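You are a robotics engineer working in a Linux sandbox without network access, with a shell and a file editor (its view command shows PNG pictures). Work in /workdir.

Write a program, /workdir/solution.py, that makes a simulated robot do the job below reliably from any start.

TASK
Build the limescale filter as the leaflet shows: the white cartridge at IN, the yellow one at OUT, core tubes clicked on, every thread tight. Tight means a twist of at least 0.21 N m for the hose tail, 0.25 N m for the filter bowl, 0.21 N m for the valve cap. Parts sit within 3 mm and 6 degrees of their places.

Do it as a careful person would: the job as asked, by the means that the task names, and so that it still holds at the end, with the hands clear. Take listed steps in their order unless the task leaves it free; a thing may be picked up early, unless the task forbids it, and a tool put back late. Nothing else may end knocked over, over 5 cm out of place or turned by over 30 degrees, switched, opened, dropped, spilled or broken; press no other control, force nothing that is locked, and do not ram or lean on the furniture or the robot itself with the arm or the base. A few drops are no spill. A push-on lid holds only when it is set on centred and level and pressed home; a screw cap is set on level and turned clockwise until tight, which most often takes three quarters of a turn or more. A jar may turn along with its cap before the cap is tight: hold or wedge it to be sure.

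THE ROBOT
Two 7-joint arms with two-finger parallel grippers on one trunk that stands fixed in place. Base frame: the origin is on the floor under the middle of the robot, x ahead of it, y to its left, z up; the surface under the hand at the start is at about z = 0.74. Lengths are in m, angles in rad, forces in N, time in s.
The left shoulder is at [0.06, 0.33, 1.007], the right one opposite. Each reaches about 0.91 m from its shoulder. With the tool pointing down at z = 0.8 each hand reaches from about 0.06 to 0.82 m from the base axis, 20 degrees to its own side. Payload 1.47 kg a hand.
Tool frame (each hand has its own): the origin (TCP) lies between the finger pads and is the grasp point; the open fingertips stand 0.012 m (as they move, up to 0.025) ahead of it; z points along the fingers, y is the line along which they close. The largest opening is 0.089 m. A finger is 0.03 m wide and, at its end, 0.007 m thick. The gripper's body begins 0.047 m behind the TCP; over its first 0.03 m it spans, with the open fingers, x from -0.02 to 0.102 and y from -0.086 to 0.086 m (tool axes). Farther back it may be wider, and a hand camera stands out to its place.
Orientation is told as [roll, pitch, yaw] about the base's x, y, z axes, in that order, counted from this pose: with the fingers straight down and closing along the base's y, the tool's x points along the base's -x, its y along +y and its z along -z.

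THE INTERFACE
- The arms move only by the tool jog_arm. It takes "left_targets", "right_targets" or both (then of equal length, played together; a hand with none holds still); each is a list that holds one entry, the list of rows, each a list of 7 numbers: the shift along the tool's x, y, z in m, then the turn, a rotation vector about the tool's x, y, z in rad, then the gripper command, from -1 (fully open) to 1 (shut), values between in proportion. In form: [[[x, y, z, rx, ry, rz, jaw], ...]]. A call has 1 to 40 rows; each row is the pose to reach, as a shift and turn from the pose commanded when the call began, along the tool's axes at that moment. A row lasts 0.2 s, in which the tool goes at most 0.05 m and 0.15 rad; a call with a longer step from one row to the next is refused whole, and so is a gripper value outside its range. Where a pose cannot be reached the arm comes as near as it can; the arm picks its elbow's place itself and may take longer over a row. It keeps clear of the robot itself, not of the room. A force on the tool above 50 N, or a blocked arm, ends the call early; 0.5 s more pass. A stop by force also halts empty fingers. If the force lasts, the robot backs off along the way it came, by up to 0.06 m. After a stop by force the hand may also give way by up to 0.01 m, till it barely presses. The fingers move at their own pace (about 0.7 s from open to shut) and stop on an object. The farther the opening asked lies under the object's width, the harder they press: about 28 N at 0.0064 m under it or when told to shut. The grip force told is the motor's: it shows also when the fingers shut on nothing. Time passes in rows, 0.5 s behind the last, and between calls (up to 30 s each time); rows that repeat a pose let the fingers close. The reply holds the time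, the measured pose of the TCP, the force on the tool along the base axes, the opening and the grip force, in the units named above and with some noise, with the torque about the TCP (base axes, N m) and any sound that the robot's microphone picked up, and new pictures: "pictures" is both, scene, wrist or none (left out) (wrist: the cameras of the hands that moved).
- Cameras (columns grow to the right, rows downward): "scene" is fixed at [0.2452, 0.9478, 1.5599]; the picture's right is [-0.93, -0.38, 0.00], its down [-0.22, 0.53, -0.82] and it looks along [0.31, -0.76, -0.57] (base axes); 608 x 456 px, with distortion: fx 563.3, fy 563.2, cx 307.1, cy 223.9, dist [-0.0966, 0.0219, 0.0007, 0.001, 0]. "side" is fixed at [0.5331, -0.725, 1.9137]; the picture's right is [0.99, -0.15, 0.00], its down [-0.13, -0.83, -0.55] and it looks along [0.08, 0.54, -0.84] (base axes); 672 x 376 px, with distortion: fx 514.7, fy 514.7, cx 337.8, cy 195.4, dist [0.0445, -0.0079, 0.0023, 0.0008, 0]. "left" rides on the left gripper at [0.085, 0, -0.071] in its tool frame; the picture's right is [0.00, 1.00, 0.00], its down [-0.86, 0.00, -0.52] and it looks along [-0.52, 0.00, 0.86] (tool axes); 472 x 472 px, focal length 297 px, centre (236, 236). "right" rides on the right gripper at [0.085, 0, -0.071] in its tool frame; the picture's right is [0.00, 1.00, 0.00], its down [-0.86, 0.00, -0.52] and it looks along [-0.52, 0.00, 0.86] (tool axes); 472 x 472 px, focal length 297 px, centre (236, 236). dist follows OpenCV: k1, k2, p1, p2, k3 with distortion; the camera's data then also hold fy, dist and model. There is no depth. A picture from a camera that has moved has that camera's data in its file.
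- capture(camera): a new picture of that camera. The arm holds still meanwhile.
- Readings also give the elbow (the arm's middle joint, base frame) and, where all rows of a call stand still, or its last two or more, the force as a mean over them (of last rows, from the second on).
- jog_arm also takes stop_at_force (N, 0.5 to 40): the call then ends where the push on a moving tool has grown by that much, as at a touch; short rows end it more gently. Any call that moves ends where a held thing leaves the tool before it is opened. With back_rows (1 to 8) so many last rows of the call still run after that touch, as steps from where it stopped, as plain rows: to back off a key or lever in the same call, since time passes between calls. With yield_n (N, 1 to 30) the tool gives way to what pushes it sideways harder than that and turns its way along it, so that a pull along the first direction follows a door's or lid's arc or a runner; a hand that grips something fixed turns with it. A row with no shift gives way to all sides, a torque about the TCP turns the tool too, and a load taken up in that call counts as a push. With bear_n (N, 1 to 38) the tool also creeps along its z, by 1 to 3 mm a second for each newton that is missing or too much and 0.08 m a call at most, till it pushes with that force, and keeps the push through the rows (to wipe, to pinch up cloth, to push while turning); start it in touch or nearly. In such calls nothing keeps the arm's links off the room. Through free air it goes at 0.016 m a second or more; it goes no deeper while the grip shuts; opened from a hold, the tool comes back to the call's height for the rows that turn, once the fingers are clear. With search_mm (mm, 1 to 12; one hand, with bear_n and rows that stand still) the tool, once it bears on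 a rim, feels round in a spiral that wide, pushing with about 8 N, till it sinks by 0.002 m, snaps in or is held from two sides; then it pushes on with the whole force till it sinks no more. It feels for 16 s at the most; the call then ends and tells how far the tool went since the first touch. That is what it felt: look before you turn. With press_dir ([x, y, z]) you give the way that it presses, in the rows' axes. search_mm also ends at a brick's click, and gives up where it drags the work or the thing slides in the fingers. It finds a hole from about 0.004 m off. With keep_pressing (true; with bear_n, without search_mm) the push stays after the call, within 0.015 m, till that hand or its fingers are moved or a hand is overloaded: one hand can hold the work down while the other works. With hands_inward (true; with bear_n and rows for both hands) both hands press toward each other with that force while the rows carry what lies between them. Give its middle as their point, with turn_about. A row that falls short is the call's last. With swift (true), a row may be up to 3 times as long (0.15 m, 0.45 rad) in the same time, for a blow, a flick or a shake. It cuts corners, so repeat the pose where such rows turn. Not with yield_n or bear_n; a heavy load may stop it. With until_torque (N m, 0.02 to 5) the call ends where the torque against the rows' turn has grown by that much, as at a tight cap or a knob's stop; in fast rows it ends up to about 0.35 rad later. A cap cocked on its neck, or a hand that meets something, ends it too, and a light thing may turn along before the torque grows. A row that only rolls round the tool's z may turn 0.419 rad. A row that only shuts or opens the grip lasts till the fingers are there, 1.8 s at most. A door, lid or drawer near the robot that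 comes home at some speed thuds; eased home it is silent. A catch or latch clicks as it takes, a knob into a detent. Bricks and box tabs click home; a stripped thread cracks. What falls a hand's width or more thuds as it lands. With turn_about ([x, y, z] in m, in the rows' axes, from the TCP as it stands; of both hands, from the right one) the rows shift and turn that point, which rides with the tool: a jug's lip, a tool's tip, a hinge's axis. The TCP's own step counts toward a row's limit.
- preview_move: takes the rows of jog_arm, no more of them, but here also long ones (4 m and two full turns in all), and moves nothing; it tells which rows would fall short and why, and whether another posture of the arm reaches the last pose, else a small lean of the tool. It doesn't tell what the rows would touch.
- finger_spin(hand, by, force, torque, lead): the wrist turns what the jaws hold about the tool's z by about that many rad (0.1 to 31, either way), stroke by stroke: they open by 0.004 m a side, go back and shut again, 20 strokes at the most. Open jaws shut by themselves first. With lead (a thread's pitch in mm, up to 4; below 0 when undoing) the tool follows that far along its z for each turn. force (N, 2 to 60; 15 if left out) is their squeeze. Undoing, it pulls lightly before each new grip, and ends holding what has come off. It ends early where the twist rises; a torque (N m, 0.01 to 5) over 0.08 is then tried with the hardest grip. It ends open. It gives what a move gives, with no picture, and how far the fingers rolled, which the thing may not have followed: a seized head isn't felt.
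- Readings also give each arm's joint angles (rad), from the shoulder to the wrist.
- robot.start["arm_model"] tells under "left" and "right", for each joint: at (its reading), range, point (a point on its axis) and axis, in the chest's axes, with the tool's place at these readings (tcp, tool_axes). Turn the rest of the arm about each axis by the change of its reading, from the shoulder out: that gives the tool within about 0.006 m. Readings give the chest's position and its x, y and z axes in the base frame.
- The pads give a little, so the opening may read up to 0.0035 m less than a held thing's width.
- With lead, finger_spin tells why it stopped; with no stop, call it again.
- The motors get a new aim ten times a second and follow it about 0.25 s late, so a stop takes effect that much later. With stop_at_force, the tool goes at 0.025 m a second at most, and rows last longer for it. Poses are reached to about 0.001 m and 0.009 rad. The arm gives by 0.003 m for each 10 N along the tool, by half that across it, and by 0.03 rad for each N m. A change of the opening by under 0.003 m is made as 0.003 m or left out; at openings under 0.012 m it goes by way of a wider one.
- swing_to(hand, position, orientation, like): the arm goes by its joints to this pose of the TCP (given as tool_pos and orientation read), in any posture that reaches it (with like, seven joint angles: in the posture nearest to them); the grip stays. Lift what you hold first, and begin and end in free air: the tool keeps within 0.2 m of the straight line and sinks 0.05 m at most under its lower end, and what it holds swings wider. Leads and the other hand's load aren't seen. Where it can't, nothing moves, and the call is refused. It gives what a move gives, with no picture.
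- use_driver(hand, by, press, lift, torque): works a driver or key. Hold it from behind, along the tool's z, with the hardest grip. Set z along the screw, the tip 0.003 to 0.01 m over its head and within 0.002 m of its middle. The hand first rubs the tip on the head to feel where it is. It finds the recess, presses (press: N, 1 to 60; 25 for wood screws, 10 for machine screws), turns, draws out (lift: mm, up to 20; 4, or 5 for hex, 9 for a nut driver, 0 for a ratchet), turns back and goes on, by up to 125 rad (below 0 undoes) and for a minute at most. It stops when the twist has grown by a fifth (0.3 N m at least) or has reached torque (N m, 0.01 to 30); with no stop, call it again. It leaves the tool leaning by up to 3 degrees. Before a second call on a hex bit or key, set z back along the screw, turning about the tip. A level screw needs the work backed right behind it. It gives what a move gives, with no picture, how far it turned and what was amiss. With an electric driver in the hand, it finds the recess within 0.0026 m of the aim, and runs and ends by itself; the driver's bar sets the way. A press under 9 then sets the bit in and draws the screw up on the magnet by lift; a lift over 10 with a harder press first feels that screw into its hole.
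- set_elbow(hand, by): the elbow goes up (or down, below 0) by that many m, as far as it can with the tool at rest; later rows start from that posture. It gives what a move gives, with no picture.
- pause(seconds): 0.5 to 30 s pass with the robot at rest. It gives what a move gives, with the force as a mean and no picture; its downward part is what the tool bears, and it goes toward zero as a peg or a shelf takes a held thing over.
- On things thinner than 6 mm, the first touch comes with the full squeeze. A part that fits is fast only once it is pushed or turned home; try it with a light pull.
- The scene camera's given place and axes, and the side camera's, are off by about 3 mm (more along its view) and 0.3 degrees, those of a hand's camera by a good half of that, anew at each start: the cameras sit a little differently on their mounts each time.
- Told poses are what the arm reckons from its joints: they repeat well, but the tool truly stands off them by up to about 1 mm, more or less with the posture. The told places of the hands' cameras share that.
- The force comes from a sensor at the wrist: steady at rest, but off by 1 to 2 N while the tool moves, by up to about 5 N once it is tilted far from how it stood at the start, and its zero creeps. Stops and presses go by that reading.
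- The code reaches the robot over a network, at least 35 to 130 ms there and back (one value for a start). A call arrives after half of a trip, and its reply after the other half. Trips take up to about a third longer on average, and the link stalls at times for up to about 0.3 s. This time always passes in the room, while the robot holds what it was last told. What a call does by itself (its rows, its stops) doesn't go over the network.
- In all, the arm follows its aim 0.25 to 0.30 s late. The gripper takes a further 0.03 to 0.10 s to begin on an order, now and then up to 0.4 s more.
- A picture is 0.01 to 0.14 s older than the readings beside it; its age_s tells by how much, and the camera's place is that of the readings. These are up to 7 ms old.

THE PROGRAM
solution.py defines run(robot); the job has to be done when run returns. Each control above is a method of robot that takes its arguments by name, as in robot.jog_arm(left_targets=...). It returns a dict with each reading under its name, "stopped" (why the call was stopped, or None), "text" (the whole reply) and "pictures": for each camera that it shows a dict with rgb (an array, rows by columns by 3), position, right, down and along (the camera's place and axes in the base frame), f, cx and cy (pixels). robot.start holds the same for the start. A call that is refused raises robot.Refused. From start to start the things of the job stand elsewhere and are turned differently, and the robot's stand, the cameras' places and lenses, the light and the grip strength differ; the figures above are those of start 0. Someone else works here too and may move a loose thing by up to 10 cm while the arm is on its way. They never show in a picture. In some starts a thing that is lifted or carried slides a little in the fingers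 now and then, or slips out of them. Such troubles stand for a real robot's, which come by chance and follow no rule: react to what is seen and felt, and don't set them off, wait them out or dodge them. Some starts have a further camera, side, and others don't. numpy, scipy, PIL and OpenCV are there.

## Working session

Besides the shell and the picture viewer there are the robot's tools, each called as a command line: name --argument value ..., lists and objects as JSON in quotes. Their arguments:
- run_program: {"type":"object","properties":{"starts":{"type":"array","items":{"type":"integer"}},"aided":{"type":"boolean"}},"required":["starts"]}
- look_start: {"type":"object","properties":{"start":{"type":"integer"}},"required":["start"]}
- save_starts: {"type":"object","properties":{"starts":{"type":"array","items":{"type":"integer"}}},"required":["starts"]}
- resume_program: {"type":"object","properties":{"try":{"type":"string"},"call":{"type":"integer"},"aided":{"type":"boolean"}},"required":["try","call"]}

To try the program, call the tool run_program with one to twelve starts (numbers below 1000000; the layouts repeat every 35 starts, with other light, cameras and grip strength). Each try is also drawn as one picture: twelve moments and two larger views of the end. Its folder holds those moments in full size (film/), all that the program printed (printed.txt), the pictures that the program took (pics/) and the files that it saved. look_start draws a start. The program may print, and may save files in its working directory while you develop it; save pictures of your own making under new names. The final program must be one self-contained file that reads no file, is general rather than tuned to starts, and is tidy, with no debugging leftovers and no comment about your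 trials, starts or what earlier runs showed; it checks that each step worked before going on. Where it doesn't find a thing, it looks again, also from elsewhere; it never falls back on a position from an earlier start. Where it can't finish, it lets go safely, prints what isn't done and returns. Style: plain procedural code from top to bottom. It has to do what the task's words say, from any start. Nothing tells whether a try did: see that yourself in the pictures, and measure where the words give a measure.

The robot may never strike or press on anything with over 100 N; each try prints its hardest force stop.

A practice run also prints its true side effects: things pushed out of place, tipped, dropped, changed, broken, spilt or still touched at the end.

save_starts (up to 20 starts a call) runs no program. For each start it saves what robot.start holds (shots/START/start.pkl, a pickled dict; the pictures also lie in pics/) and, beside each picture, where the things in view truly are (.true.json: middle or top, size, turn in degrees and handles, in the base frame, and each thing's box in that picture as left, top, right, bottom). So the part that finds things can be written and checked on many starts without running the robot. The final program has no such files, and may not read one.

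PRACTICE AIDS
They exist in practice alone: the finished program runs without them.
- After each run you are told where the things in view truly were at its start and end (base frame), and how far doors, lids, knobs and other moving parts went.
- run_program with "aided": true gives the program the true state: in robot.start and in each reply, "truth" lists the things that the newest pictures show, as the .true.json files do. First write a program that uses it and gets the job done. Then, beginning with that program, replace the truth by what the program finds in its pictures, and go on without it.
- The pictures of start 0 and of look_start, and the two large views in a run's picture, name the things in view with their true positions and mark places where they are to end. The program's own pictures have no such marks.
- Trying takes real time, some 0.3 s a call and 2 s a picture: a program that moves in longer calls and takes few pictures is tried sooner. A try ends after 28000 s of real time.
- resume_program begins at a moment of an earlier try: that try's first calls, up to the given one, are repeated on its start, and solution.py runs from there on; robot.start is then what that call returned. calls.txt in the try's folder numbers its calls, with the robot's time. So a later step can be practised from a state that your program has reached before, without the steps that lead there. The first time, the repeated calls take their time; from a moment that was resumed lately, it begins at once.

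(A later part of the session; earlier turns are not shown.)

```bash
cd /workdir && cat src/b_see.py
```

```text
# ---------------------------------------------------------------- pictures


def aim(view, error):
    """Sets the camera's place and axes from the told ones and the error of its mount."""
    eye, axes = view.told
    view.eye, view.axes = eye + axes @ error[:3], axes @ turn(error[3:])


def project(view, points):
    local = (points - view.eye) @ view.axes
    return view.centre + view.focal * local[..., :2] / np.maximum(local[..., 2:], 0.005)


def fill(image, pixels, value):
    """Paints the convex hull of these pixel positions."""
    corners = np.round(np.clip(pixels, -3000, 3000) * 8).astype(np.int32)
    cv2.fillConvexPoly(image, cv2.convexHull(corners), value, cv2.LINE_8, 3)


def covered(view, solids, margin):
    """The pixels that these solids cover, and those within the margin."""
    image = np.zeros(view.image.shape[:2], np.uint8)
    for solid in solids:
        if ((solid - view.eye) @ view.axes[:, 2]).max() > 0.01:
            fill(image, project(view, solid), 1)
    return cv2.dilate(image, np.ones((2 * margin + 1,) * 2, np.uint8)) > 0


def colours(rgb, hand, clear, height):
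    """For each colour of the job, how much each pixel has it, from 0 to 1, in a picture taken from this height."""
    image = cv2.GaussianBlur(rgb.astype(np.float32) / 255, (0, 0), 0.8)
    red, green, blue = cv2.split(image)
    table = (green > 1.03 * red) & (green > 1.1 * blue) & (green < 1.5 * blue) & (green > 0.25)
    if table.sum() > 15000:
        seen = np.median(image[table][::20], axis=0)
        now.balance[hand] = (np.array([0.78, 1.0, 0.81]) * seen[1] / seen).astype(np.float32)
    image = image * (1 + (now.balance[hand] - 1) * ramp(green, 1.0, 0.6)[..., None]) + 0.02  # highlights stay white
    hue, saturation, value = cv2.split(cv2.cvtColor(image, cv2.COLOR_RGB2HSV))
    hue = (hue + 40) % 360 - 40

    def hued(low, high, soft):
        return ramp(hue, low - soft, low + soft) * ramp(hue, high + soft, high - soft)

    leafy = hued(85, 165, 10) * ramp(saturation, 0.08, 0.15)
    plain = ramp(saturation, 0.36, 0.24) * (1 - leafy)
    # Brightness counts against that of the mat nearby; the table is about twice as bright.
    least = image.min(axis=2)
    level, ground = (least / (1 + 0.8 * leafy))[4::8, 4::8], (clear & (saturation < 0.35))[4::8, 4::8]
    level = np.where(ground, level, np.percentile(level[ground], 40) if ground.any() else 0.3)
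    level = cv2.blur(ndimage.percentile_filter(level, 35, 15).astype(np.float32), (5, 5))
    gain = least / cv2.resize(np.clip(level, 0.17, 0.42), least.shape[::-1])
    lit = value * (cv2.blur(leafy, (121, 121)) + 0.1) / (cv2.blur(leafy * value, (121, 121)) + 0.05)
    warm = hued(16, 66, 5) * ramp(saturation, 0.22, 0.42) * ramp(value, 0.08, 0.14)
    nearby = (int(7.5 / max(height - MAT - 0.03, 0.1)),) * 2
    glint = ramp(value, 0.89, 0.95) * (1 - leafy) * ramp(cv2.blur(warm, nearby), 0.04, 0.12)
    tint = {
        'red': hued(-22, 14, 4) * ramp(saturation, 0.3, 0.5) * ramp(value, 0.08, 0.14),
        'warm': np.maximum(warm, 0.8 * glint),
        'green': leafy * np.maximum(ramp(saturation, 0.27, 0.36) * ramp(lit, 0.7, 0.9), ramp(lit, 1.15, 1.3)),
        'blue': hued(200, 245, 6) * ramp(saturation, 0.38, 0.52),
        'glass': np.maximum(hued(170, 240, 10) * ramp(saturation, 0.07, 0.14), 0.6 * plain * ramp(gain, 1.5, 2)),
        'white': plain * ramp(gain, 1.15, 1.7),
        'grey': plain * np.maximum(ramp(gain, 1.1, 1.4), ramp(cv2.blur(leafy, (31, 31)), 0.2, 0.4)),
        'mat': plain * ramp(gain, 1.6, 1.3),
        'table': leafy,
        'any': np.ones_like(gain),
    }
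    return {name: np.asarray(share, np.float32) for name, share in tint.items()}


def make_view(hand, picture, position, rotation, gap):
    """A hand camera's picture with its geometry, its colours and the pixels that the fingers leave clear."""
    left, _, right = np.linalg.svd(np.column_stack([picture['right'], picture['down'], picture['along']]))
    view = SimpleNamespace(hand=hand, told=(np.array(picture['position']), left @ right), focal=picture['f'],
                           centre=np.array([picture['cx'], picture['cy']]) - 0.5, tool=(position, rotation),
                           image=cv2.GaussianBlur(picture['rgb'].astype(np.float32), (0, 0), 0.6))
    aim(view, now.mount_error[hand])
    view.clear = ~covered(view, [position + solid @ rotation.T for solid in finger_solids(gap)], 3)
    view.clear[-22:] = False
    view.tint = colours(picture['rgb'], hand, view.clear, view.eye[2])
    view.free = view.clear.astype(np.float32)
    return view


def hide(views, solids):
    """Leaves out of the views what these solids cover."""
    for view in views:
        view.free = (view.clear & ~covered(view, solids, 2)).astype(np.float32)


def from_above(views, colour, height, votes_against=0):
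    """The share of the views that show the colour at each cell of the grid at this height."""
    total, count = np.zeros(GRID, np.float32), np.full(GRID, votes_against, np.float32)
    for view in views:
        lens = np.array([[view.focal, 0, view.centre[0]], [0, view.focal, view.centre[1]], [0, 0, 1]])
        plane = np.column_stack([[0, CELL, 0], [CELL, 0, 0], np.append(CORNER, height) - view.eye])
        for target, image in (total, view.tint[colour] * view.free), (count, view.free):
            target += cv2.warpPerspective(image, lens @ view.axes.T @ plane, GRID[::-1],
                                          flags=cv2.INTER_LINEAR | cv2.WARP_INVERSE_MAP)
    return total / np.maximum(count, 0.5)


def cells_of(points):
    """Row and column of the grid under each point."""
    cells = np.round((np.asarray(points)[..., :2] - CORNER) / CELL).astype(int)
    return np.clip(cells[..., 0], 0, GRID[0] - 1), np.clip(cells[..., 1], 0, GRID[1] - 1)


def fill_grid(grid, points, value):
    fill(grid, ((points[:, :2] - CORNER) / CELL)[:, ::-1], value)


def disc(radius):
    size = int(round(radius / CELL))
    return cv2.getStructuringElement(cv2.MORPH_ELLIPSE, (2 * size + 1,) * 2)


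def climb(score, start, steps, halvings):
    """Pattern search for the values with the best score."""
    best, steps = np.array(start, float), np.array(steps, float)
    top = score(best)
    for _ in range(halvings):
        for _ in range(6):
            before = top
            for index, sign in product(np.flatnonzero(steps), (1, -1)):
                trial = best.copy()
                trial[index] += sign * steps[index]
                value = score(trial)
                if value > top:
                    best, top = trial, value
            if top < before + 0.003:
                break
        steps = steps / 2
    return best, top


# ---------------------------------------------------------------- fitting outlines to edges


def nearest_edges(view, pixels, normals, reach):
    """Along each normal, the offset in pixels of the likeliest edge, and how clear it is."""
    offsets = np.arange(-reach - 1, reach + 1.01, 0.5)
    spots = (pixels[:, None] + offsets[:, None] * normals[:, None]).astype(np.float32)
    profile = cv2.remap(view.image, spots[..., 0], spots[..., 1], cv2.INTER_CUBIC, borderMode=cv2.BORDER_REPLICATE)
    slope, offsets = np.linalg.norm(profile[:, 2:] - profile[:, :-2], axis=2), offsets[2:-2]
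    before, here, after = slope[:, :-2], slope[:, 1:-1], slope[:, 2:]
    merit = ((here >= before) & (here >= after)) * np.minimum(here, 60) * np.exp(-0.85 * (offsets / reach) ** 2)
    best = np.arange(len(pixels)), merit.argmax(axis=1)
    shift = 0.5 * (before - after)[best] / np.minimum((before - 2 * here + after)[best], -1e-6)
    return offsets[best[1]] + 0.5 * np.clip(shift, -1, 1), ramp(here[best], 3, 23) * (merit[best] > 0)


def is_free(view, pixels):
    rows, columns = view.free.shape
    column, row = np.round(np.clip(pixels, 0, [columns - 1, rows - 1])).astype(int).T
    return (view.free[row, column] > 0) & (pixels > 3).all(axis=1) & (pixels < [columns - 4, rows - 4]).all(axis=1)


def fit_edges(views, outline, spread, reaches):
    """The changes, each about as likely as its spread, that lay an outline on the pictures' edges.

    outline(changes, view) gives pixels, pixels a little further along the outline, and their weights.
    Also returns the share of the outline in view that has an edge on it.
    """
    changes, spread = np.zeros(len(spread)), np.array(spread, float)
    for reach in reaches:
        gaps, slopes, weights, expected = [], [], [], 1e-6
        for view in views:
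            pixels, further, weight = outline(changes, view)
            weight = weight * is_free(view, pixels)
            used = weight > 0
            if not used.any():
                continue
            normals = unit(further - pixels)[used, ::-1] * [1, -1]
            gap, clearness = nearest_edges(view, pixels[used], normals, reach)
            moves = [(outline(changes + step, view)[0] - pixels)[used] for step in np.diag(spread * 1e-3)]
            slopes.append((np.array(moves) * normals).sum(axis=2).T / 1e-3)
            gaps.append(gap)
            weights.append(weight[used] * clearness)
            expected += weight.sum()
        if not gaps:
            return changes, 0.0
        gaps, slopes, weights = np.concatenate(gaps), np.vstack(slopes), np.concatenate(weights)
        step = np.zeros(len(spread))
        for _ in range(6):
            trust = weights / (1 + ((slopes @ step - gaps) / (0.25 * reach + 0.1)) ** 2)
            step = np.linalg.solve((slopes.T * trust) @ slopes + np.eye(len(spread)),
                                   (slopes.T * trust) @ gaps - changes / spread)
        changes = changes + step * spread
    return changes, float(weights[np.abs(slopes @ step - gaps) < 0.8].sum() / expected)


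@cache
def circle(centre, radius, count=32):
    """Points of a level circle and its direction at each."""
    around = np.column_stack([spokes(count), np.zeros(count)])
    return np.array(centre) + radius * around, around[:, [1, 0, 2]] * [-1, 1, 0]


def line(start, end, count):
    start, end = np.array(start), np.array(end)
    return start + np.linspace(0.08, 0.92, count)[:, None] * (end - start), np.tile(unit(end - start), (count, 1))


def part_outline(part, view):
    """The part's rims and sides in the picture, with no weight where the part itself hides them."""
    foot, shape = foot_of(part), SHAPE[part.kind]
    height = (view.eye - foot) @ part.axis
    toward = view.eye - foot - height * part.axis
    distance = np.linalg.norm(toward) + 1e-9
    frame = np.array([toward / distance, np.cross(part.axis, toward / distance), part.axis])
    pieces = []
    for radius, low, high, colour in shape:
        chamfer, rounding = min(0.0005, (high - low) / 8), 0.0015 * (colour == 'glass')
        x = min(radius / distance, 1) * radius
        y = np.sqrt(radius ** 2 - x ** 2)
        pieces += [circle((0, 0, low + chamfer), radius), circle((0, 0, high - chamfer), radius - rounding)]
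        pieces += [line([x, side * y, low], [x, side * y, high], int((high - low) / 0.002) + 1) for side in (1, -1)]
    pieces += [circle((0, 0, z), bore) for z, bore in zip((0, LENGTH[part.kind]), BORES.get(part.kind, ())) if bore]
    points, along = (np.vstack(column) for column in zip(*pieces))
    rays, seen = np.array([distance, 0, height]) - points, np.ones(len(points))
    for radius, low, high, _ in shape:
        a, b = (rays[:, :2] ** 2).sum(axis=1) + 1e-12, (points[:, :2] * rays[:, :2]).sum(axis=1)
        square = b * b - a * ((points[:, :2] ** 2).sum(axis=1) - (radius - 2e-4) ** 2)
        root = np.sqrt(np.maximum(square, 0))
        ends = (np.array([[low + 6e-4], [high - 6e-4]]) - points[:, 2]) / (rays[:, 2] + 1e-12)
        enter = np.maximum(np.maximum((-b - root) / a, ends.min(axis=0)), 0)
        seen[(square > 0) & (enter < np.minimum((root - b) / a, ends.max(axis=0)))] = 0
    points = foot + points @ frame
    return project(view, points), project(view, points + 1e-4 * along @ frame), seen


def fit_part(part, views, shift_spread, tilt_spread, reaches=(4, 3, 2, 1.5), frame=np.eye(3)):
    """The part, shifted and turned along the frame's axes onto the pictures' edges, and the share that fits."""
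    def moved(changes):
        return new_part(part.kind, part.middle + frame @ changes[:3], turn(frame @ changes[3:]) @ part.axis)

    changes, share = fit_edges(views, lambda changes, view: part_outline(moved(changes), view),
                               [*shift_spread, *tilt_spread], reaches)
    return moved(changes), share


# ---------------------------------------------------------------- finding the head


def head_edges():
    """The head's rims and top edges in its own frame: points and directions."""
    pieces = []
    for name, (x, y, outer, inner, top) in SOCKET.items():
        pieces += [circle((x, y, top), outer), circle((x, y, top), inner)]
        if 'neck' in name:
            pieces.append(circle((x, y, 0.791), 0.00316, 12))
    x0, x1, y0, y1 = BLOCK_SIDES
    corners = [[x0, y0], [x1, y0], [x1, y1], [x0, y1], [x0, y0]]
    for start, end, count in zip(corners, corners[1:], (30, 10, 30, 10)):
        pieces.append(line([*start, BLOCK - 0.0024], [*end, BLOCK - 0.0024], count))
    return [np.vstack(column) for column in zip(*pieces)]


HEAD_POINTS, HEAD_ALONG = head_edges()


def head_outline(head, view, socket=None):
    """The head's edges in the picture; with a socket, those near it count the most."""
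    distance = np.linalg.norm(HEAD_POINTS[:, :2] - SOCKET[socket][:2], axis=1) if socket else np.zeros(len(HEAD_POINTS))
    return (project(view, on_head(HEAD_POINTS, head)), project(view, on_head(HEAD_POINTS + 1e-4 * HEAD_ALONG, head)),
            1 / (1 + (distance / 0.04) ** 2))


def fit_head(head, views, spread, reaches, socket=None):
    """The head laid on the pictures' edges, and the share of its outline that fits."""
    changes, share = fit_edges(views, lambda changes, view: head_outline(head + changes, view, socket),
                               [spread, spread, 6 * spread], reaches)
    return head + changes, share


def finger_outline(view):
    """The ends and the far edges of the wide open fingers' pads in the picture."""
    (point, axes), tip, far = view.tool, tip_length(WIDEST) - 0.0003, -0.0148
    pieces = [line([far, pad, tip], end, 10) for pad in (WIDEST / 2, -WIDEST / 2)
              for end in ([0.012, pad, tip], [far, pad, tip - 0.025])]
    points, along = (np.vstack(column) @ axes.T for column in zip(*pieces))
    return project(view, point + points), project(view, point + points + 1e-4 * along), np.full(len(points), 0.3)


def fit_mount(head, views):
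    """Learns from the head and the open fingers how one hand's camera sits on its mount; returns the head."""
    def outline(changes, view):
        aim(view, changes[4:])
        if view.free.all():
            return finger_outline(view)
        view.eye = view.eye + changes[3] * UP  # the hand's told height is a little off, too
        return head_outline(head + changes[:3], view)
< truncated lines 295-338 >
... @ view.axes[:, 2], 0.01) / 1000
    corner = project(view, middle) - scale * half
    return cv2.warpAffine(image, np.array([[scale, 0, corner[0]], [0, scale, corner[1]]]), (2 * half + 1,) * 2,
                          flags=cv2.INTER_LINEAR | cv2.WARP_INVERSE_MAP)


def patch_size(kind):
    return int(1150 * np.hypot(RADIUS[kind], LENGTH[kind] / 2)) + 6


def stencils(part, view):
    """In a patch around the part: the pixels of each of its cylinders, and a band around them all."""
    shape, half, foot = SHAPE[part.kind], patch_size(part.kind), foot_of(part)
    label, height = np.zeros((2 * half + 1,) * 2, np.uint8), (view.eye - foot) @ part.axis
    pixels = to_patch(view, part.middle, rims(part)) + half
    for index in sorted(range(len(shape)), key=lambda i: -abs(shape[i][1] + shape[i][2] - 2 * height)):
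        fill(label, pixels[index], index + 1)
    bore = BORES.get(part.kind, (0, 0))[int(height > 0)]
    if bore and not 0 < height < LENGTH[part.kind]:
        hole = foot + part.axis * LENGTH[part.kind] * (height > 0) + bore * SPOKES @ across(part.axis)
        fill(label, to_patch(view, part.middle, hole) + half, 0 if part.kind == 'gasket' else 9)
    band = (cv2.dilate(label, np.ones((9, 9), np.uint8)) > 0) & (label == 0)
    return [(label == index + 1).astype(np.float32) for index in range(len(shape))], band.astype(np.float32)


def likeness(part, views):
    """How well the part's colours fill its outline and stop there (1 at best), and in how many views."""
    half, total, count = patch_size(part.kind), 0.0, 0.0
    for view in views:
        insides, band = stencils(part, view)
        free, value, weights = patch(view, part.middle, half, view.free), 0.0, 1e-6
        for inside, (_, _, _, colour) in zip(insides, SHAPE[part.kind]):
            tint = patch(view, part.middle, half, view.tint[colour]) * free
            area = np.vdot(inside, free)
            weight = area ** 0.5 * (0.5 if colour == 'grey' else 1)
            value += weight * (np.vdot(inside, tint) / (area + 1) - np.vdot(band, tint) / (np.vdot(band, free) + 1))
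            weights += weight
        share = (np.vdot(sum(insides), free) / (sum(insides).sum() + 1)) ** 2
        total, count = total + share * value / weights, count + share
    return float(total / (count + 0.05)), float(count)


def views_of(part, views, count):
    """The nearest views that show the part."""
    nearest = sorted(views, key=lambda view: np.linalg.norm(view.eye - part.middle))
    return [view for view in nearest if is_free(view, project(view, rims(part)[0])).mean() > 0.6][:count]


def scan(poses, views, span):
    """Each pose shifted by up to span mm on the level to where it explains the most; the best come first."""
    kind, middle = poses[0].kind, poses[0].middle
    shifts = box(*[np.arange(-span, span + 1, 1 + span // 15) / 1000] * 2, [0])
    half, play = patch_size(kind), int(1.3 * span) + 16
    colours_of_kind = [solid[3] for solid in SHAPE[kind]]
    scores = np.zeros((len(poses), len(shifts)))
    for view in views:
        evidence = {colour: patch(view, middle, half + play, (view.tint[colour] - 0.4) * view.free)
                    for colour in colours_of_kind}
        for score, part in zip(scores, poses):
            insides, band = stencils(part, view)
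            band *= 600 * RADIUS[kind] * LENGTH[kind] * 1000 / (band.sum() + 1) / len(insides)
            match = sum(cv2.matchTemplate(evidence[colour], inside - band, cv2.TM_CCORR)
                        * (0.4 if colour == 'grey' else 1) for inside, colour in zip(insides, colours_of_kind))
            spots = (to_patch(view, middle, part.middle + shifts) + play).astype(np.float32)
            score += cv2.remap(match, spots[None], None, cv2.INTER_LINEAR, borderMode=cv2.BORDER_REPLICATE)[0]
    order = np.argsort(-scores.max(axis=1))
    return [new_part(kind, poses[i].middle + shifts[scores[i].argmax()], poses[i].axis) for i in order]


def resting(kind, place, axis, raised=0):
    """A part that rests at this place in this attitude, so far above the floor."""
    part = new_part(kind, [place[0], place[1], 0], axis)
    points = rims(part).reshape(-1, 3)
    part.middle[2] = (now.floor[cells_of(points)] - points[:, 2]).max() + raised
    return part


def attitudes(kind):
    """The directions in which a part's axis may come to rest."""
    if kind in ('gasket', 'ring'):
        return [UP]
    ends = 1 if kind in EITHER_WAY_UP else 2
    tilts = [np.pi / 2] + [1.92] * (kind == 'tail')
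    return [UP, -UP][:ends] + [direction(yaw, tilt) for yaw in np.arange(8 * ends) * np.pi / 8 for tilt in tilts]


def colour_match(kind, views, height):
    """For each cell, how well the views agree on the kind's first colour at this height, over about its width."""
    radius, _, _, colour = SHAPE[kind][0]
    outer = disc(radius + 0.008).astype(np.float32)
    distance = CELL * np.hypot(*(np.indices(outer.shape) - len(outer) // 2))
    inner = ((distance <= radius) & (distance >= (kind == 'gasket') * 0.022)).astype(np.float32)
    kernel = inner / inner.sum() - 1.2 * (outer - inner) / (outer - inner).sum()
    share = from_above(views, colour, height, votes_against=colour == 'warm')  # wood and print have that colour, too
    return cv2.filter2D(share ** 1.5, -1, kernel) * now.area


def peaks(match, count):
    cells = np.argwhere((match == cv2.dilate(match, disc(0.022))) & (match > 0.03))
    return sorted(map(tuple, cells), key=lambda cell: -match[cell])[:count]


def resting_seeds(kind, views, count):
    """Places where such a part may stand or lie on the floor."""
    radius, low, high, _ = SHAPE[kind][0]
    base = (TABLE + MAT) / 2
    heights = [0.014] if kind == 'gasket' else [0.8 * low + 0.2 * high, high]
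    standing = np.mean([colour_match(kind, views, base + height) for height in heights], axis=0)
    match = np.maximum(standing, colour_match(kind, views, base + min(radius, high)))
    return [CORNER + CELL * np.array(cell) for cell in peaks(match, count)]


def fallen_seeds(kind, views, count):
    """Points at any height where such a part may have come to rest."""
    heights = np.arange(MAT, 0.83, 0.008)
    matches = np.array([colour_match(kind, views, height) for height in heights])
    return [np.append(CORNER + CELL * np.array(cell), heights[matches[:, cell[0], cell[1]].argmax()])
            for cell in peaks(matches.max(axis=0), count)]


def open_at_top(part, views):
    """Whether the pictures show the dark opening of a cap or tube at the end that is taken for its top."""
    bore, around, evidence = BORES[part.kind][0], SPOKES @ across(part.axis), 0.0
    shade = 0.3 if part.kind == 'cap' else 0.2  # a closed end may be this much darker than its rim
    for view, end in product(views, (-1, 1)):
        centre = part.middle + end * part.axis * LENGTH[part.kind] / 2
        facing = end * unit(view.eye - centre) @ part.axis
        pixels = project(view, centre + np.array([0.6 * bore * around, (bore + RADIUS[part.kind]) / 2 * around]))
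        if facing > max(0.3, 0.002 / bore) and is_free(view, pixels[1]).all():
            inside, wall = cv2.remap(view.image, pixels.astype(np.float32), None, cv2.INTER_LINEAR).mean(axis=2)
            evidence += end * facing * (np.clip(1 - np.median(inside / (wall + 1)), 0, 2.5 * shade) - shade)
            now.ends = getattr(now, 'ends', []) + [(end, round(facing, 2), round(1 - np.median(inside / (wall + 1)), 2))]  #D
    return evidence > 0.03


def sharpen(part, views, free=False):
    """The part fitted to the edges, and its merit by colour and edges together; a free part is not on the floor."""
    uneven = free or np.ptp(now.floor[cells_of(part.middle + 1.3 * (rims(part) - part.middle))]) > 0.001
    tilt = 0.1 if free or 0.7 < tilt_of(part.axis) < 2.5 or (uneven and part.kind == 'ring') else 0.002
    pitch = 0.003 if not uneven and len(SHAPE[part.kind]) == 1 and abs(part.axis[2]) < 0.02 else tilt
    part, share = fit_part(part, views, [0.002, 0.002, 0.001 if uneven else 0.0002], [pitch, pitch, tilt])
    if part.kind in ('cap', 'tube') and open_at_top(part, views):
        part, share = fit_part(new_part(part.kind, part.middle, -part.axis), views, [0.001, 0.001, 0.0001], [0.002] * 3)
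    return part, likeness(part, views)[0] + 0.5 * share - 0.1 * (part.axis[2] < -0.7)


def resting_pose(kind, place, views, span):
    """The likeliest pose of such a part on the floor within span mm of the place, and its merit."""
    views, guesses = views_of(resting(kind, place, UP), views, 5), [((resting(kind, place, UP), 0.0), 0)]
    for raised in (0, STICKS) if kind == 'gasket' else (0,):
        poses = scan([resting(kind, place, axis, raised) for axis in attitudes(kind)], views, span)[:4]
        if max(likeness(part, views)[0] for part in poses) > 0.15:
            poses = scan([resting(kind, part.middle, part.axis, raised) for part in poses], views, 6)[:3]
            guesses += [(sharpen(part, views), bonus) for part, bonus in zip(poses, (0.08, 0.03, 0))]
    return max(guesses, key=lambda guess: guess[0][1] + guess[1])[0]


def fallen_pose(kind, point, views):
    """The likeliest pose of such a part near the point in any attitude, and its merit, a little less for that."""
    _, low, high, _ = SHAPE[kind][0]
    views, guesses = views_of(new_part(kind, point), views, 4), [(new_part(kind, point), 0.0)]
    axes = [direction(2 * np.pi * step / count, ring * np.pi / 6)
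            for ring, count in enumerate([1, 6, 12, 16, 12, 6, 1][:4 if kind in EITHER_WAY_UP else 7])
            for step in range(count)]

    def moved(part, changes):
        return new_part(kind, part.middle + changes[:3], part.axis + changes[3:] @ across(part.axis))

    poses = [new_part(kind, point + (LENGTH[kind] - low - high) / 2 * axis, axis) for axis in axes]
    for part in scan(poses, views, 28)[:4]:
        if likeness(part, views)[0] > 0.1:
            changes, _ = climb(lambda changes: likeness(moved(part, changes), views)[0], np.zeros(5),
                               [0.005] * 3 + [0.2] * 2, 3)
            seen, merit = sharpen(moved(part, changes), views, free=True)
            guesses.append((seen, merit - 0.1 - 30 * max(TABLE - 0.002 - rims(seen)[..., 2].min(), 0)))
    return max(guesses, key=lambda guess: guess[1])


def overlap(one, other):
    """Whether two parts would take up the same room."""
    steps = np.linspace(-1, 1, 7)[:, None]
    spines = [part.middle + steps * max(LENGTH[part.kind] / 2 - RADIUS[part.kind], 0) * part.axis
              for part in (one, other)]
    distance = np.linalg.norm(spines[0][:, None] - spines[1], axis=2).min()
    return distance < max(RADIUS[one.kind], RADIUS[other.kind]) + 0.003


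def solids_of(parts):
    return [solid for part in parts for solid in rims(part)]


def look_alikes(kind):
    """The pieces of the head that have colours like this kind's: its ports and the plate's rim, or all of it."""
    solids, (x0, x1, y0, y1) = head_solids(now.head), PLATE_SIDES
    strips = [box([x0, x1], [y0, BLOCK_SIDES[2]], [MAT]), box([x0, x1], [BLOCK_SIDES[3], y1], [MAT]),
              box([x0, BLOCK_SIDES[0]], [y0, y1], [MAT]), box([BLOCK_SIDES[1], x1], [y0, y1], [MAT])]
    return {'warm': solids[2:5], 'white': [on_head(strip, now.head) for strip in strips],
            'glass': solids}.get(SHAPE[kind][0][3], [])


def doubt(part):
    """What speaks against a part here: that the place looked like it from the first, or else that it has toppled."""
    if now.first_views:
        return max(likeness(part, views_of(part, now.first_views, 4))[0] - 0.1, 0)
    return 0.25 * (LENGTH[part.kind] > 0.06 and part.kind != 'bowl' and tilt_of(part.axis) > 0.7)


def gap_under(part, heights):
    """How far the part would float over what could bear it."""
    ends = rims(part).reshape(-1, 2, len(SPOKES), 3)
    points = np.concatenate([ends, ends.mean(axis=1, keepdims=True)], axis=1)
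    return (points[..., 2] - heights[cells_of(points)]).min()


def candidates(kind, views, known, count, fallen):
    """Poses and merits of so many things that may be parts of this kind, on the floor or fallen anywhere."""
    hide(views, head_solids(now.head) + solids_of(known))
    guesses = [resting_pose(kind, place, views, 28) for place in resting_seeds(kind, views, count)]
    if fallen:
        hide(views, look_alikes(kind) + solids_of(known))
        guesses += [fallen_pose(kind, point, views) for point in fallen_seeds(kind, views, count)]
    heights = cv2.dilate(height_map() - now.clutter.astype(np.float32), disc(0.008))
    return [(part, merit - doubt(part) - ramp(gap_under(part, heights), 0.01, 0.03))
            for part, merit in guesses if merit > 0.5]


def search_parts(kinds, views, known, least, fallen):
    """Finds parts of the listed kinds, other than the known ones; the clear ones then make way for the rest."""
    missing, found = list(kinds), []
    for enough, count in (0.95, 2), (0.75, 4), (0.55, 8):
        guesses = [guess for kind in sorted(set(missing)) if enough >= least for guess in
                   candidates(kind, views, known + found, count * missing.count(kind), fallen and count > 2)]
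        for part, merit in sorted(guesses, key=lambda guess: -guess[1]):
            if merit > enough and part.kind in missing and not any(overlap(part, other) for other in known + found):
                missing.remove(part.kind)
                found.append(part)
                part.sure = merit > 0.8 and len(views_of(part, views, 2)) == 2
                part.merit = merit  #D
        now.candidates = getattr(now, 'candidates', []) + guesses  #D
    return found


def map_ground(views, solids):
    """Maps the bare table, the floor's height, where parts may be, and how high other things may rise."""
    hide(views, solids)
    table, mat = from_above(views, 'table', TABLE), from_above(views, 'mat', MAT)
    now.bare = cv2.morphologyEx((table > 0.4).astype(np.uint8), cv2.MORPH_OPEN, disc(0.006))
    top, board = np.zeros(GRID, np.uint8), np.zeros(GRID, np.uint8)
    fill(top, cv2.findNonZero(now.bare)[:, 0], 1)
    labels, _ = ndimage.label(cv2.morphologyEx(top * (mat > 0.5), cv2.MORPH_OPEN, disc(0.004)))
    dark = labels == np.bincount(labels[labels > 0]).argmax()
    fill(board, cv2.boxPoints(cv2.minAreaRect(cv2.findNonZero(dark.astype(np.uint8)))), 1)
    board = cv2.dilate(board, disc(0.004))
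    now.floor = np.where(board, MAT, TABLE)
    now.bare[board > 0] = 0
    ground = board | now.bare
    now.inland = CELL * ndimage.distance_transform_edt(top)
    seen = from_above(views, 'any', TABLE) > 0.5
    unseen = ~seen & (now.inland > 0.03).any(axis=0)
    now.area = cv2.erode(top | unseen, disc(0.012)) * cv2.morphologyEx(ground | unseen, cv2.MORPH_CLOSE, disc(0.07))
    other = top * (1 - ground) * seen
    other = cv2.dilate(cv2.morphologyEx(other, cv2.MORPH_OPEN, disc(0.024)), disc(0.016)) * other
    now.clutter = 2.5 * CELL * ndimage.distance_transform_edt(1 - ground) * other
```

```bash
cd /workdir && sed -n 290,342p src/b_see.py; cat src/e_look.py
```

```text
        aim(view, changes[4:])
        if view.free.all():
            return finger_outline(view)
        view.eye = view.eye + changes[3] * UP  # the hand's told height is a little off, too
        return head_outline(head + changes[:3], view)

    unmasked = [SimpleNamespace(**{**vars(view), 'free': np.ones_like(view.free)}) for view in views]
    changes, _ = fit_edges(views + unmasked, outline, [0.003, 0.003, 0.02, 0.001] + [0.002] * 3 + [0.003] * 3,
                           (8, 6, 5, 4, 3, 3, 2, 2, 1.5))
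    now.sag = changes[3]  #D
    for view in views:
        now.mount_error[view.hand] = changes[4:]
        aim(view, changes[4:])
    return fit_head(head + changes[:3], views, 0.001, (2,))


def search_head(views):
    """The blue block with brass ports; the valve port, off its middle line, tells IN from OUT."""
    hide(views, [])
    blue, brass = from_above(views, 'blue', BLOCK), from_above(views, 'warm', 0.790)
    brass = cv2.blur(brass, (9, 9))
    x0, x1, y0, y1 = BLOCK_SIDES
    inside = box(np.linspace(x0 + 0.004, x1 - 0.004, 24), np.linspace(y0 + 0.004, y1 - 0.004, 8), [0])
    outside = np.vstack([box(np.linspace(x0, x1, 24), [y0 - 0.02, y1 + 0.02], [0]),
                         box([x0 - 0.015, x1 + 0.015], np.linspace(y0, y1, 8), [0])])
    ports = [[x, y, 0] for name, (x, y, *_) in SOCKET.items() if 'port' in name]

    def score(head):
        return (blue[cells_of(on_head(inside, head))].mean() - blue[cells_of(on_head(outside, head))].mean()
                + brass[cells_of(on_head(ports, head))].mean())

    mass = cv2.GaussianBlur(blue, (0, 0), 0.05 / CELL)
    middle = CORNER + CELL * np.array(np.unravel_index(mass.argmax(), GRID))
    found = [climb(score, [*middle, yaw], [0.016, 0.016, 0.16], 5) for yaw in np.arange(12) * np.pi / 6]
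    head, value = max(found, key=lambda result: result[1])
    return head if value > 0.6 else None


# ---------------------------------------------------------------- finding the parts


def to_patch(view, middle, points):
    """Where points show in a patch of the picture around the middle, in mm at the middle's distance."""
    return (project(view, points) - project(view, middle)) * ((middle - view.eye) @ view.axes[:, 2]) / view.focal * 1000


def patch(view, middle, half, image):
    """The part of an image that lies within so many mm around the middle."""
    scale = view.focal / max((middle - view.eye) @ view.axes[:, 2], 0.01) / 1000
    corner = project(view, middle) - scale * half
    return cv2.warpAffine(image, np.array([[scale, 0, corner[0]], [0, scale, corner[1]]]), (2 * half + 1,) * 2,
                          flags=cv2.INTER_LINEAR | cv2.WARP_INVERSE_MAP)

# ---------------------------------------------------------------- knowing where things are


def sweep(amount):
    """Pictures of the whole table by both hands at once, wound by about that much; no sweep is quite like the last."""
    views, offset = [], 0.03 * (now.sweeps % 3)
    now.sweeps += 1
    for x, y in (0.45, 0.125), (0.45, 0.365), (0.68, 0.365), (0.66, 0.125):
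        for hand in SIDE:
            limber_up(hand)
        goals = {hand: wound(hand, [x - offset, 0.05 + SIDE[hand] * y, 1.0], amount + 12 * offset) for hand in SIDE}
        follow({hand: way(hand, pose(hand), goals[hand]) for hand in SIDE})
        views += [look(hand) for hand in SIDE]
    return views


def views_around(hand, place, height):
    """Pictures of the place from three sides."""
    offset = place[:2] - shoulder(hand)[:2]
    spot = np.append(shoulder(hand)[:2] + offset * min(1, 0.675 / np.linalg.norm(offset)), height)
    views = []
    for amount in (0.4, 1.9, 3.4)[::1 if reading(hand, 'joint angles')[6] < -1 else -1]:
        if reachable(hand, [wound(hand, spot, amount)]):
            travel(hand, wound(hand, spot, amount))
            views.append(look(hand))
    return views


def nearest_hand(place):
    return min(SIDE, key=lambda hand: np.linalg.norm(place[:2] - shoulder(hand)[:2]))


def find_head():
    """Finds the head and fits each hand's camera on it; returns the pictures taken."""
    now.opening = dict.fromkeys(SIDE, WIDEST)
    views = sweep(LOOKING_OUT)
    head = search_head(views)
    if head is None:
        raise Trouble('the head is not in view')
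    for hand in SIDE:
        views += views_around(hand, head, 0.93 if not now.fitted else 0.96)
        hide(views, solids_of(seated(*step, head) for step in now.fitted if step[0] != 'gasket'))
        head, share = fit_mount(head, [view for view in views if view.hand == hand])
        log('mount', hand, head.round(4), round(share, 2), (now.mount_error[hand] * 1000).round(1), 'sag', mm(now.sag))  #D
        if share < 0.4:
            raise Trouble('the head is not where it seemed to be')
    now.origin = now.origin + (head - now.head) * [1, 1, 0]
    now.head, now.head_known = head, True
    return views


def missing_kinds():
    """The parts that are neither fitted, nor held, nor known to stand anywhere."""
    kinds = [kind for kind, socket in STEPS if (kind, socket) not in now.fitted]
    for part in now.loose + [held for held in now.held.values() if held]:
        kinds.remove(part.kind)
    return kinds


def confirm(part, fallen):
    """Corrects the part's pose from close pictures; tells whether they show it."""
    views = views_around(nearest_hand(part.middle), part.middle, 0.95)
    hide(views, surroundings(part))
    guesses = [resting_pose(part.kind, part.middle, views, 16)]
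    if fallen:
        hide(views, look_alikes(part.kind) + surroundings(part)[len(head_solids(now.head)):])
        guesses.append(fallen_pose(part.kind, part.middle, views))
    seen, merit = max(((seen, merit - doubt(seen)) for seen, merit in guesses), key=lambda guess: guess[1])
    log('   confirm', describe(part), '->', describe(seen), round(merit, 2), len(views))  #D
    if merit > 0.7:
        part.middle, part.axis = seen.middle, seen.axis
    return merit > 0.7


def add_parts(views, least, fallen):
    """Adds the missing parts that the pictures show; a doubtful one is first looked at from close by."""
    refuted = []
    for _ in range(4):
        known = now.loose + now.phantoms + refuted + [seated(*step) for step in now.fitted]
        found = search_parts(missing_kinds(), views, known, least, fallen)
        now.loose += found
        log('found', ' '.join(describe(part) for part in found), 'missing', missing_kinds())  #D
        doubted = [part for part in found if not part.sure and not confirm(part, fallen)]
        now.loose = [part for part in now.loose if not any(part is other for other in doubted)]
        refuted += doubted
        if not doubted:
            return


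def drop_moved(views):
    """Forgets the parts that the pictures no longer show in their places."""
    for part in now.loose:
        hide(views, look_alikes(part.kind) + surroundings(part)[len(head_solids(now.head)):])
        near = views_of(part, views, 3)
        seen, merit = sharpen(part, near)
        if len(near) > 1 and (merit < 0.6 or np.linalg.norm(seen.middle - part.middle) > 0.004):
            log('   moved', describe(part), describe(seen), round(merit, 2), len(near))  #D
            now.loose = [other for other in now.loose if other is not part]


def survey():
    """Finds the head, the parts and the free table."""
    now.loose, now.first_views = [], []
    views = find_head()
    map_ground(views[:8], [])
    add_parts(views, least=0.55, fallen=False)
    map_ground(views[:8], surroundings())
    hide(views, surroundings())
    now.first_views = [] if missing_kinds() else views


def find_missing():
    """Looks for lost parts: around the place where one was last seen, then all over the table."""
    views, place, now.lost_at = [], now.lost_at, None
    if missing_kinds() and place is not None:
        views = views_around(nearest_hand(place), place, 0.97)
        drop_moved(views)
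        add_parts(views, least=0.75, fallen=True)
    for amount, least in (LOOKING_OUT, 0.75), (LOOKING_BACK, 0.55):
        if missing_kinds():
            views += sweep(amount)
            drop_moved(views)
            add_parts(views, least, fallen=True)
    if missing_kinds():  # the next search rules no place out
        now.first_views, now.phantoms = [], []


def lose(part):
    """Marks the part as one that has to be looked for."""
    now.loose = [other for other in now.loose if other is not part]
    now.lost_at = part.middle


def forget(part, why):
    lose(part)
    raise Trouble(f'the {part.kind} {why}')


def shows_outline(view, part):
    """Whether the picture has edges where the part should have them, as it does even where glare hides its colour."""
    return fit_part(part, [view], [0.002, 0.002, 0.001], [0.05] * 3)[1] > 0.5


def check_neighbours(view, place, but=None):
    """Makes sure that the parts near the place still are where they were."""
    for part in now.loose:
        if part is not but and np.linalg.norm((part.middle - place)[:2]) < 0.13:
            hide([view], surroundings(part))
            value, share = likeness(scan([part], [view], 6)[0], [view])
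            log('   near', part.kind, round(value, 2), round(share, 2)) if value < 0.35 and share > 0.5 else None  #D
            if share > 0.7 and value < 0.12 and not shows_outline(view, part):
                forget(part, 'has been moved')
    hide([view], [])


def see_again(part, view):
    """Corrects the part's pose from a close picture; tells whether it has hardly changed."""
    distance = np.linalg.norm(part.middle - view.eye)
    others = surroundings(part)[2:]
    hide([view], [solid for solid in others if np.linalg.norm(solid.mean(axis=0) - view.eye) < distance])
    if likeness(part, [view])[1] < 0.2:
        log('   hidden', describe(part))  #D
        return True
    starts = [new_part(part.kind, part.middle + [x, y, 0], part.axis) for x, y in 0.004 * spokes(6)]
    seen, merit = max((sharpen(start, [view]) for start in [part, scan([part], [view], 10)[0], *starts]),
                      key=lambda guess: guess[1])
    log('   again', describe(part), '->', describe(seen), round(merit, 2)); overlay(view, [part, seen])  #D
    if merit < 0.45 and not shows_outline(view, seen):
        forget(part, 'is not where it was')
    same = np.linalg.norm(seen.middle - part.middle) < 0.005 and seen.axis @ part.axis > 0.985
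    part.middle, part.axis = seen.middle, seen.axis
    return same


def pieces_of(part):
    """The part as convex solids; a gasket's hole is left open."""
    if part.kind != 'gasket':
        return solids_of([part])
    outer = rims(part).reshape(2, -1, 3)
    wall = np.concatenate([outer, part.middle + 0.79 * (outer - part.middle)])
    return list(np.concatenate([wall, np.roll(wall, 1, axis=1)]).transpose(1, 0, 2))


def see_head(view, socket):
    """Corrects the head's place from a close picture, most exactly at this socket; small corrections are likelier."""
    parts = now.loose + [seated(*step) for step in now.fitted if step[0] != 'gasket']
    hide([view], solids_of(parts) + (pieces_of(held_part(view.hand)) if now.held[view.hand] else []))
    near, far, spot = (5, 4, 3, 2, 1.5), (16, 12, 8, 6, 4, 3, 2, 1.5), spot_of(socket, now.head)
    guesses = [fit_head(now.head, [view], 0.002, near), fit_head(now.head, [view], 0.006, far)]
    whole = max(share for _, share in guesses)  #D
    if max(share for _, share in guesses) < 0.25:
        now.head_known = False
        log('   head share', whole); overlay(view, [], guesses[0][0])  #D
        raise Trouble('the head is not where it was')
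    guesses += [fit_head(now.head + [x, y, 0], [view], 0.002, near, socket) for x, y in [(0, 0), *0.003 * spokes(6)]]
    guesses = [fit_head(head, [view], 0.001, (2, 1.5), socket) for head, _ in guesses]
    now.head = guesses[np.argmax([share - 0.2 * ramp(np.linalg.norm(spot_of(socket, head) - spot), 0, 0.004)
                                  for head, share in guesses])][0]
    log('   head', round(whole, 2), mm(spot_of(socket, now.head) - spot), [round(share, 2) for head, share in guesses if head is now.head], round(max(share for _, share in guesses), 2), 'yaw %.4f' % now.head[2])  #D
    overlay(view, [held_part(view.hand)] if now.held[view.hand] else [], now.head)  #D


def held_part(hand):
    """The part in the hand, in the base frame."""
    (point, axes), held = pose(hand), now.held[hand]
    return new_part(held.kind, point + axes @ held.middle, axes @ held.axis)


def hold_as(hand, part):
    point, axes = pose(hand)
    now.held[hand] = new_part(part.kind, (part.middle - point) @ axes, part.axis @ axes)


def see_gasket(view):
    """Corrects the held gasket's pose: the grip may shift it, and tilt it about the wall by which it is held."""
    view.free[:-22] = 1
    part, axes = held_part(view.hand), pose(view.hand)[1]
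    lever = axes[:, 1] * now.held[view.hand].middle[1]
    starts = [new_part('gasket', part.middle + tilt @ lever - lever, tilt @ part.axis)
              for tilt in map(turn, np.linspace(-0.15, 0.15, 7)[:, None] * axes[:, 0])]
    seen, share = max((fit_part(start, [view], [0.0015, 0.001, 0.0007], [0.03, 0.02, 0.002], frame=axes)
                       for start in starts), key=lambda guess: guess[1] + likeness(guess[0], [view])[0])
    if share > 0.4:
        hold_as(view.hand, seen)
    log('   held', mm(now.held[view.hand].middle), mm((seen.middle - part.middle) @ axes), now.held[view.hand].axis.round(3), round(share, 2)); overlay(view, [seen])  #D


def see_slide(view):
    """Follows the held part if it has slid or turned in the fingers; a long one may swing far out between the pads."""
    view.free[:-22] = 1
    part, (point, axes), guesses = held_part(view.hand), pose(view.hand), []
    pad = point + 0.012 * axes[:, 2]
    for slide, angle in product(np.arange(5) * 0.003, np.arange(-4, 5) * 0.22 if LENGTH[part.kind] > 0.06 else [0]):
        tilt, swung = turn(angle * axes[:, 1]), angle != 0
        start = new_part(part.kind, pad + tilt @ (part.middle - slide * UP - pad), tilt @ part.axis)
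        seen, share = fit_part(start, [view], [0.003 if swung else 0.0002, 0.0005, 0.002],
                               [0.003, 0.06 if swung else 0.03, 0.003], frame=axes)
        guesses.append((share + likeness(seen, [view])[0] - (0.3 if swung else 0.1 * (slide > 0)), seen))
    _, seen = max(guesses, key=lambda guess: guess[0])
    log('   slide', mm((seen.middle - part.middle) @ axes), (seen.axis @ axes).round(3), round(_, 2))  #D
    if np.linalg.norm(seen.middle - part.middle) > 0.0025 or seen.axis @ part.axis < np.cos(0.05):
        hold_as(view.hand, seen)


def shows_seated(view, kind, socket):
    """Whether the picture shows the part in its seat."""
    hide([view], head_solids(now.head)[2:] if kind == 'gasket' else [])
    part = seated(kind, socket)
    seen, share = fit_part(part, [view], [0.0005, 0.0005, 0.002], [0.005] * 3)
    log('   seated', kind, mm(seen.middle - part.middle), round(share, 2), np.round(likeness(seen, [view]), 2)); overlay(view, [seen])  #D
    return share + likeness(seen, [view])[0] > (1.27 if kind == 'gasket' else 0.7)
```

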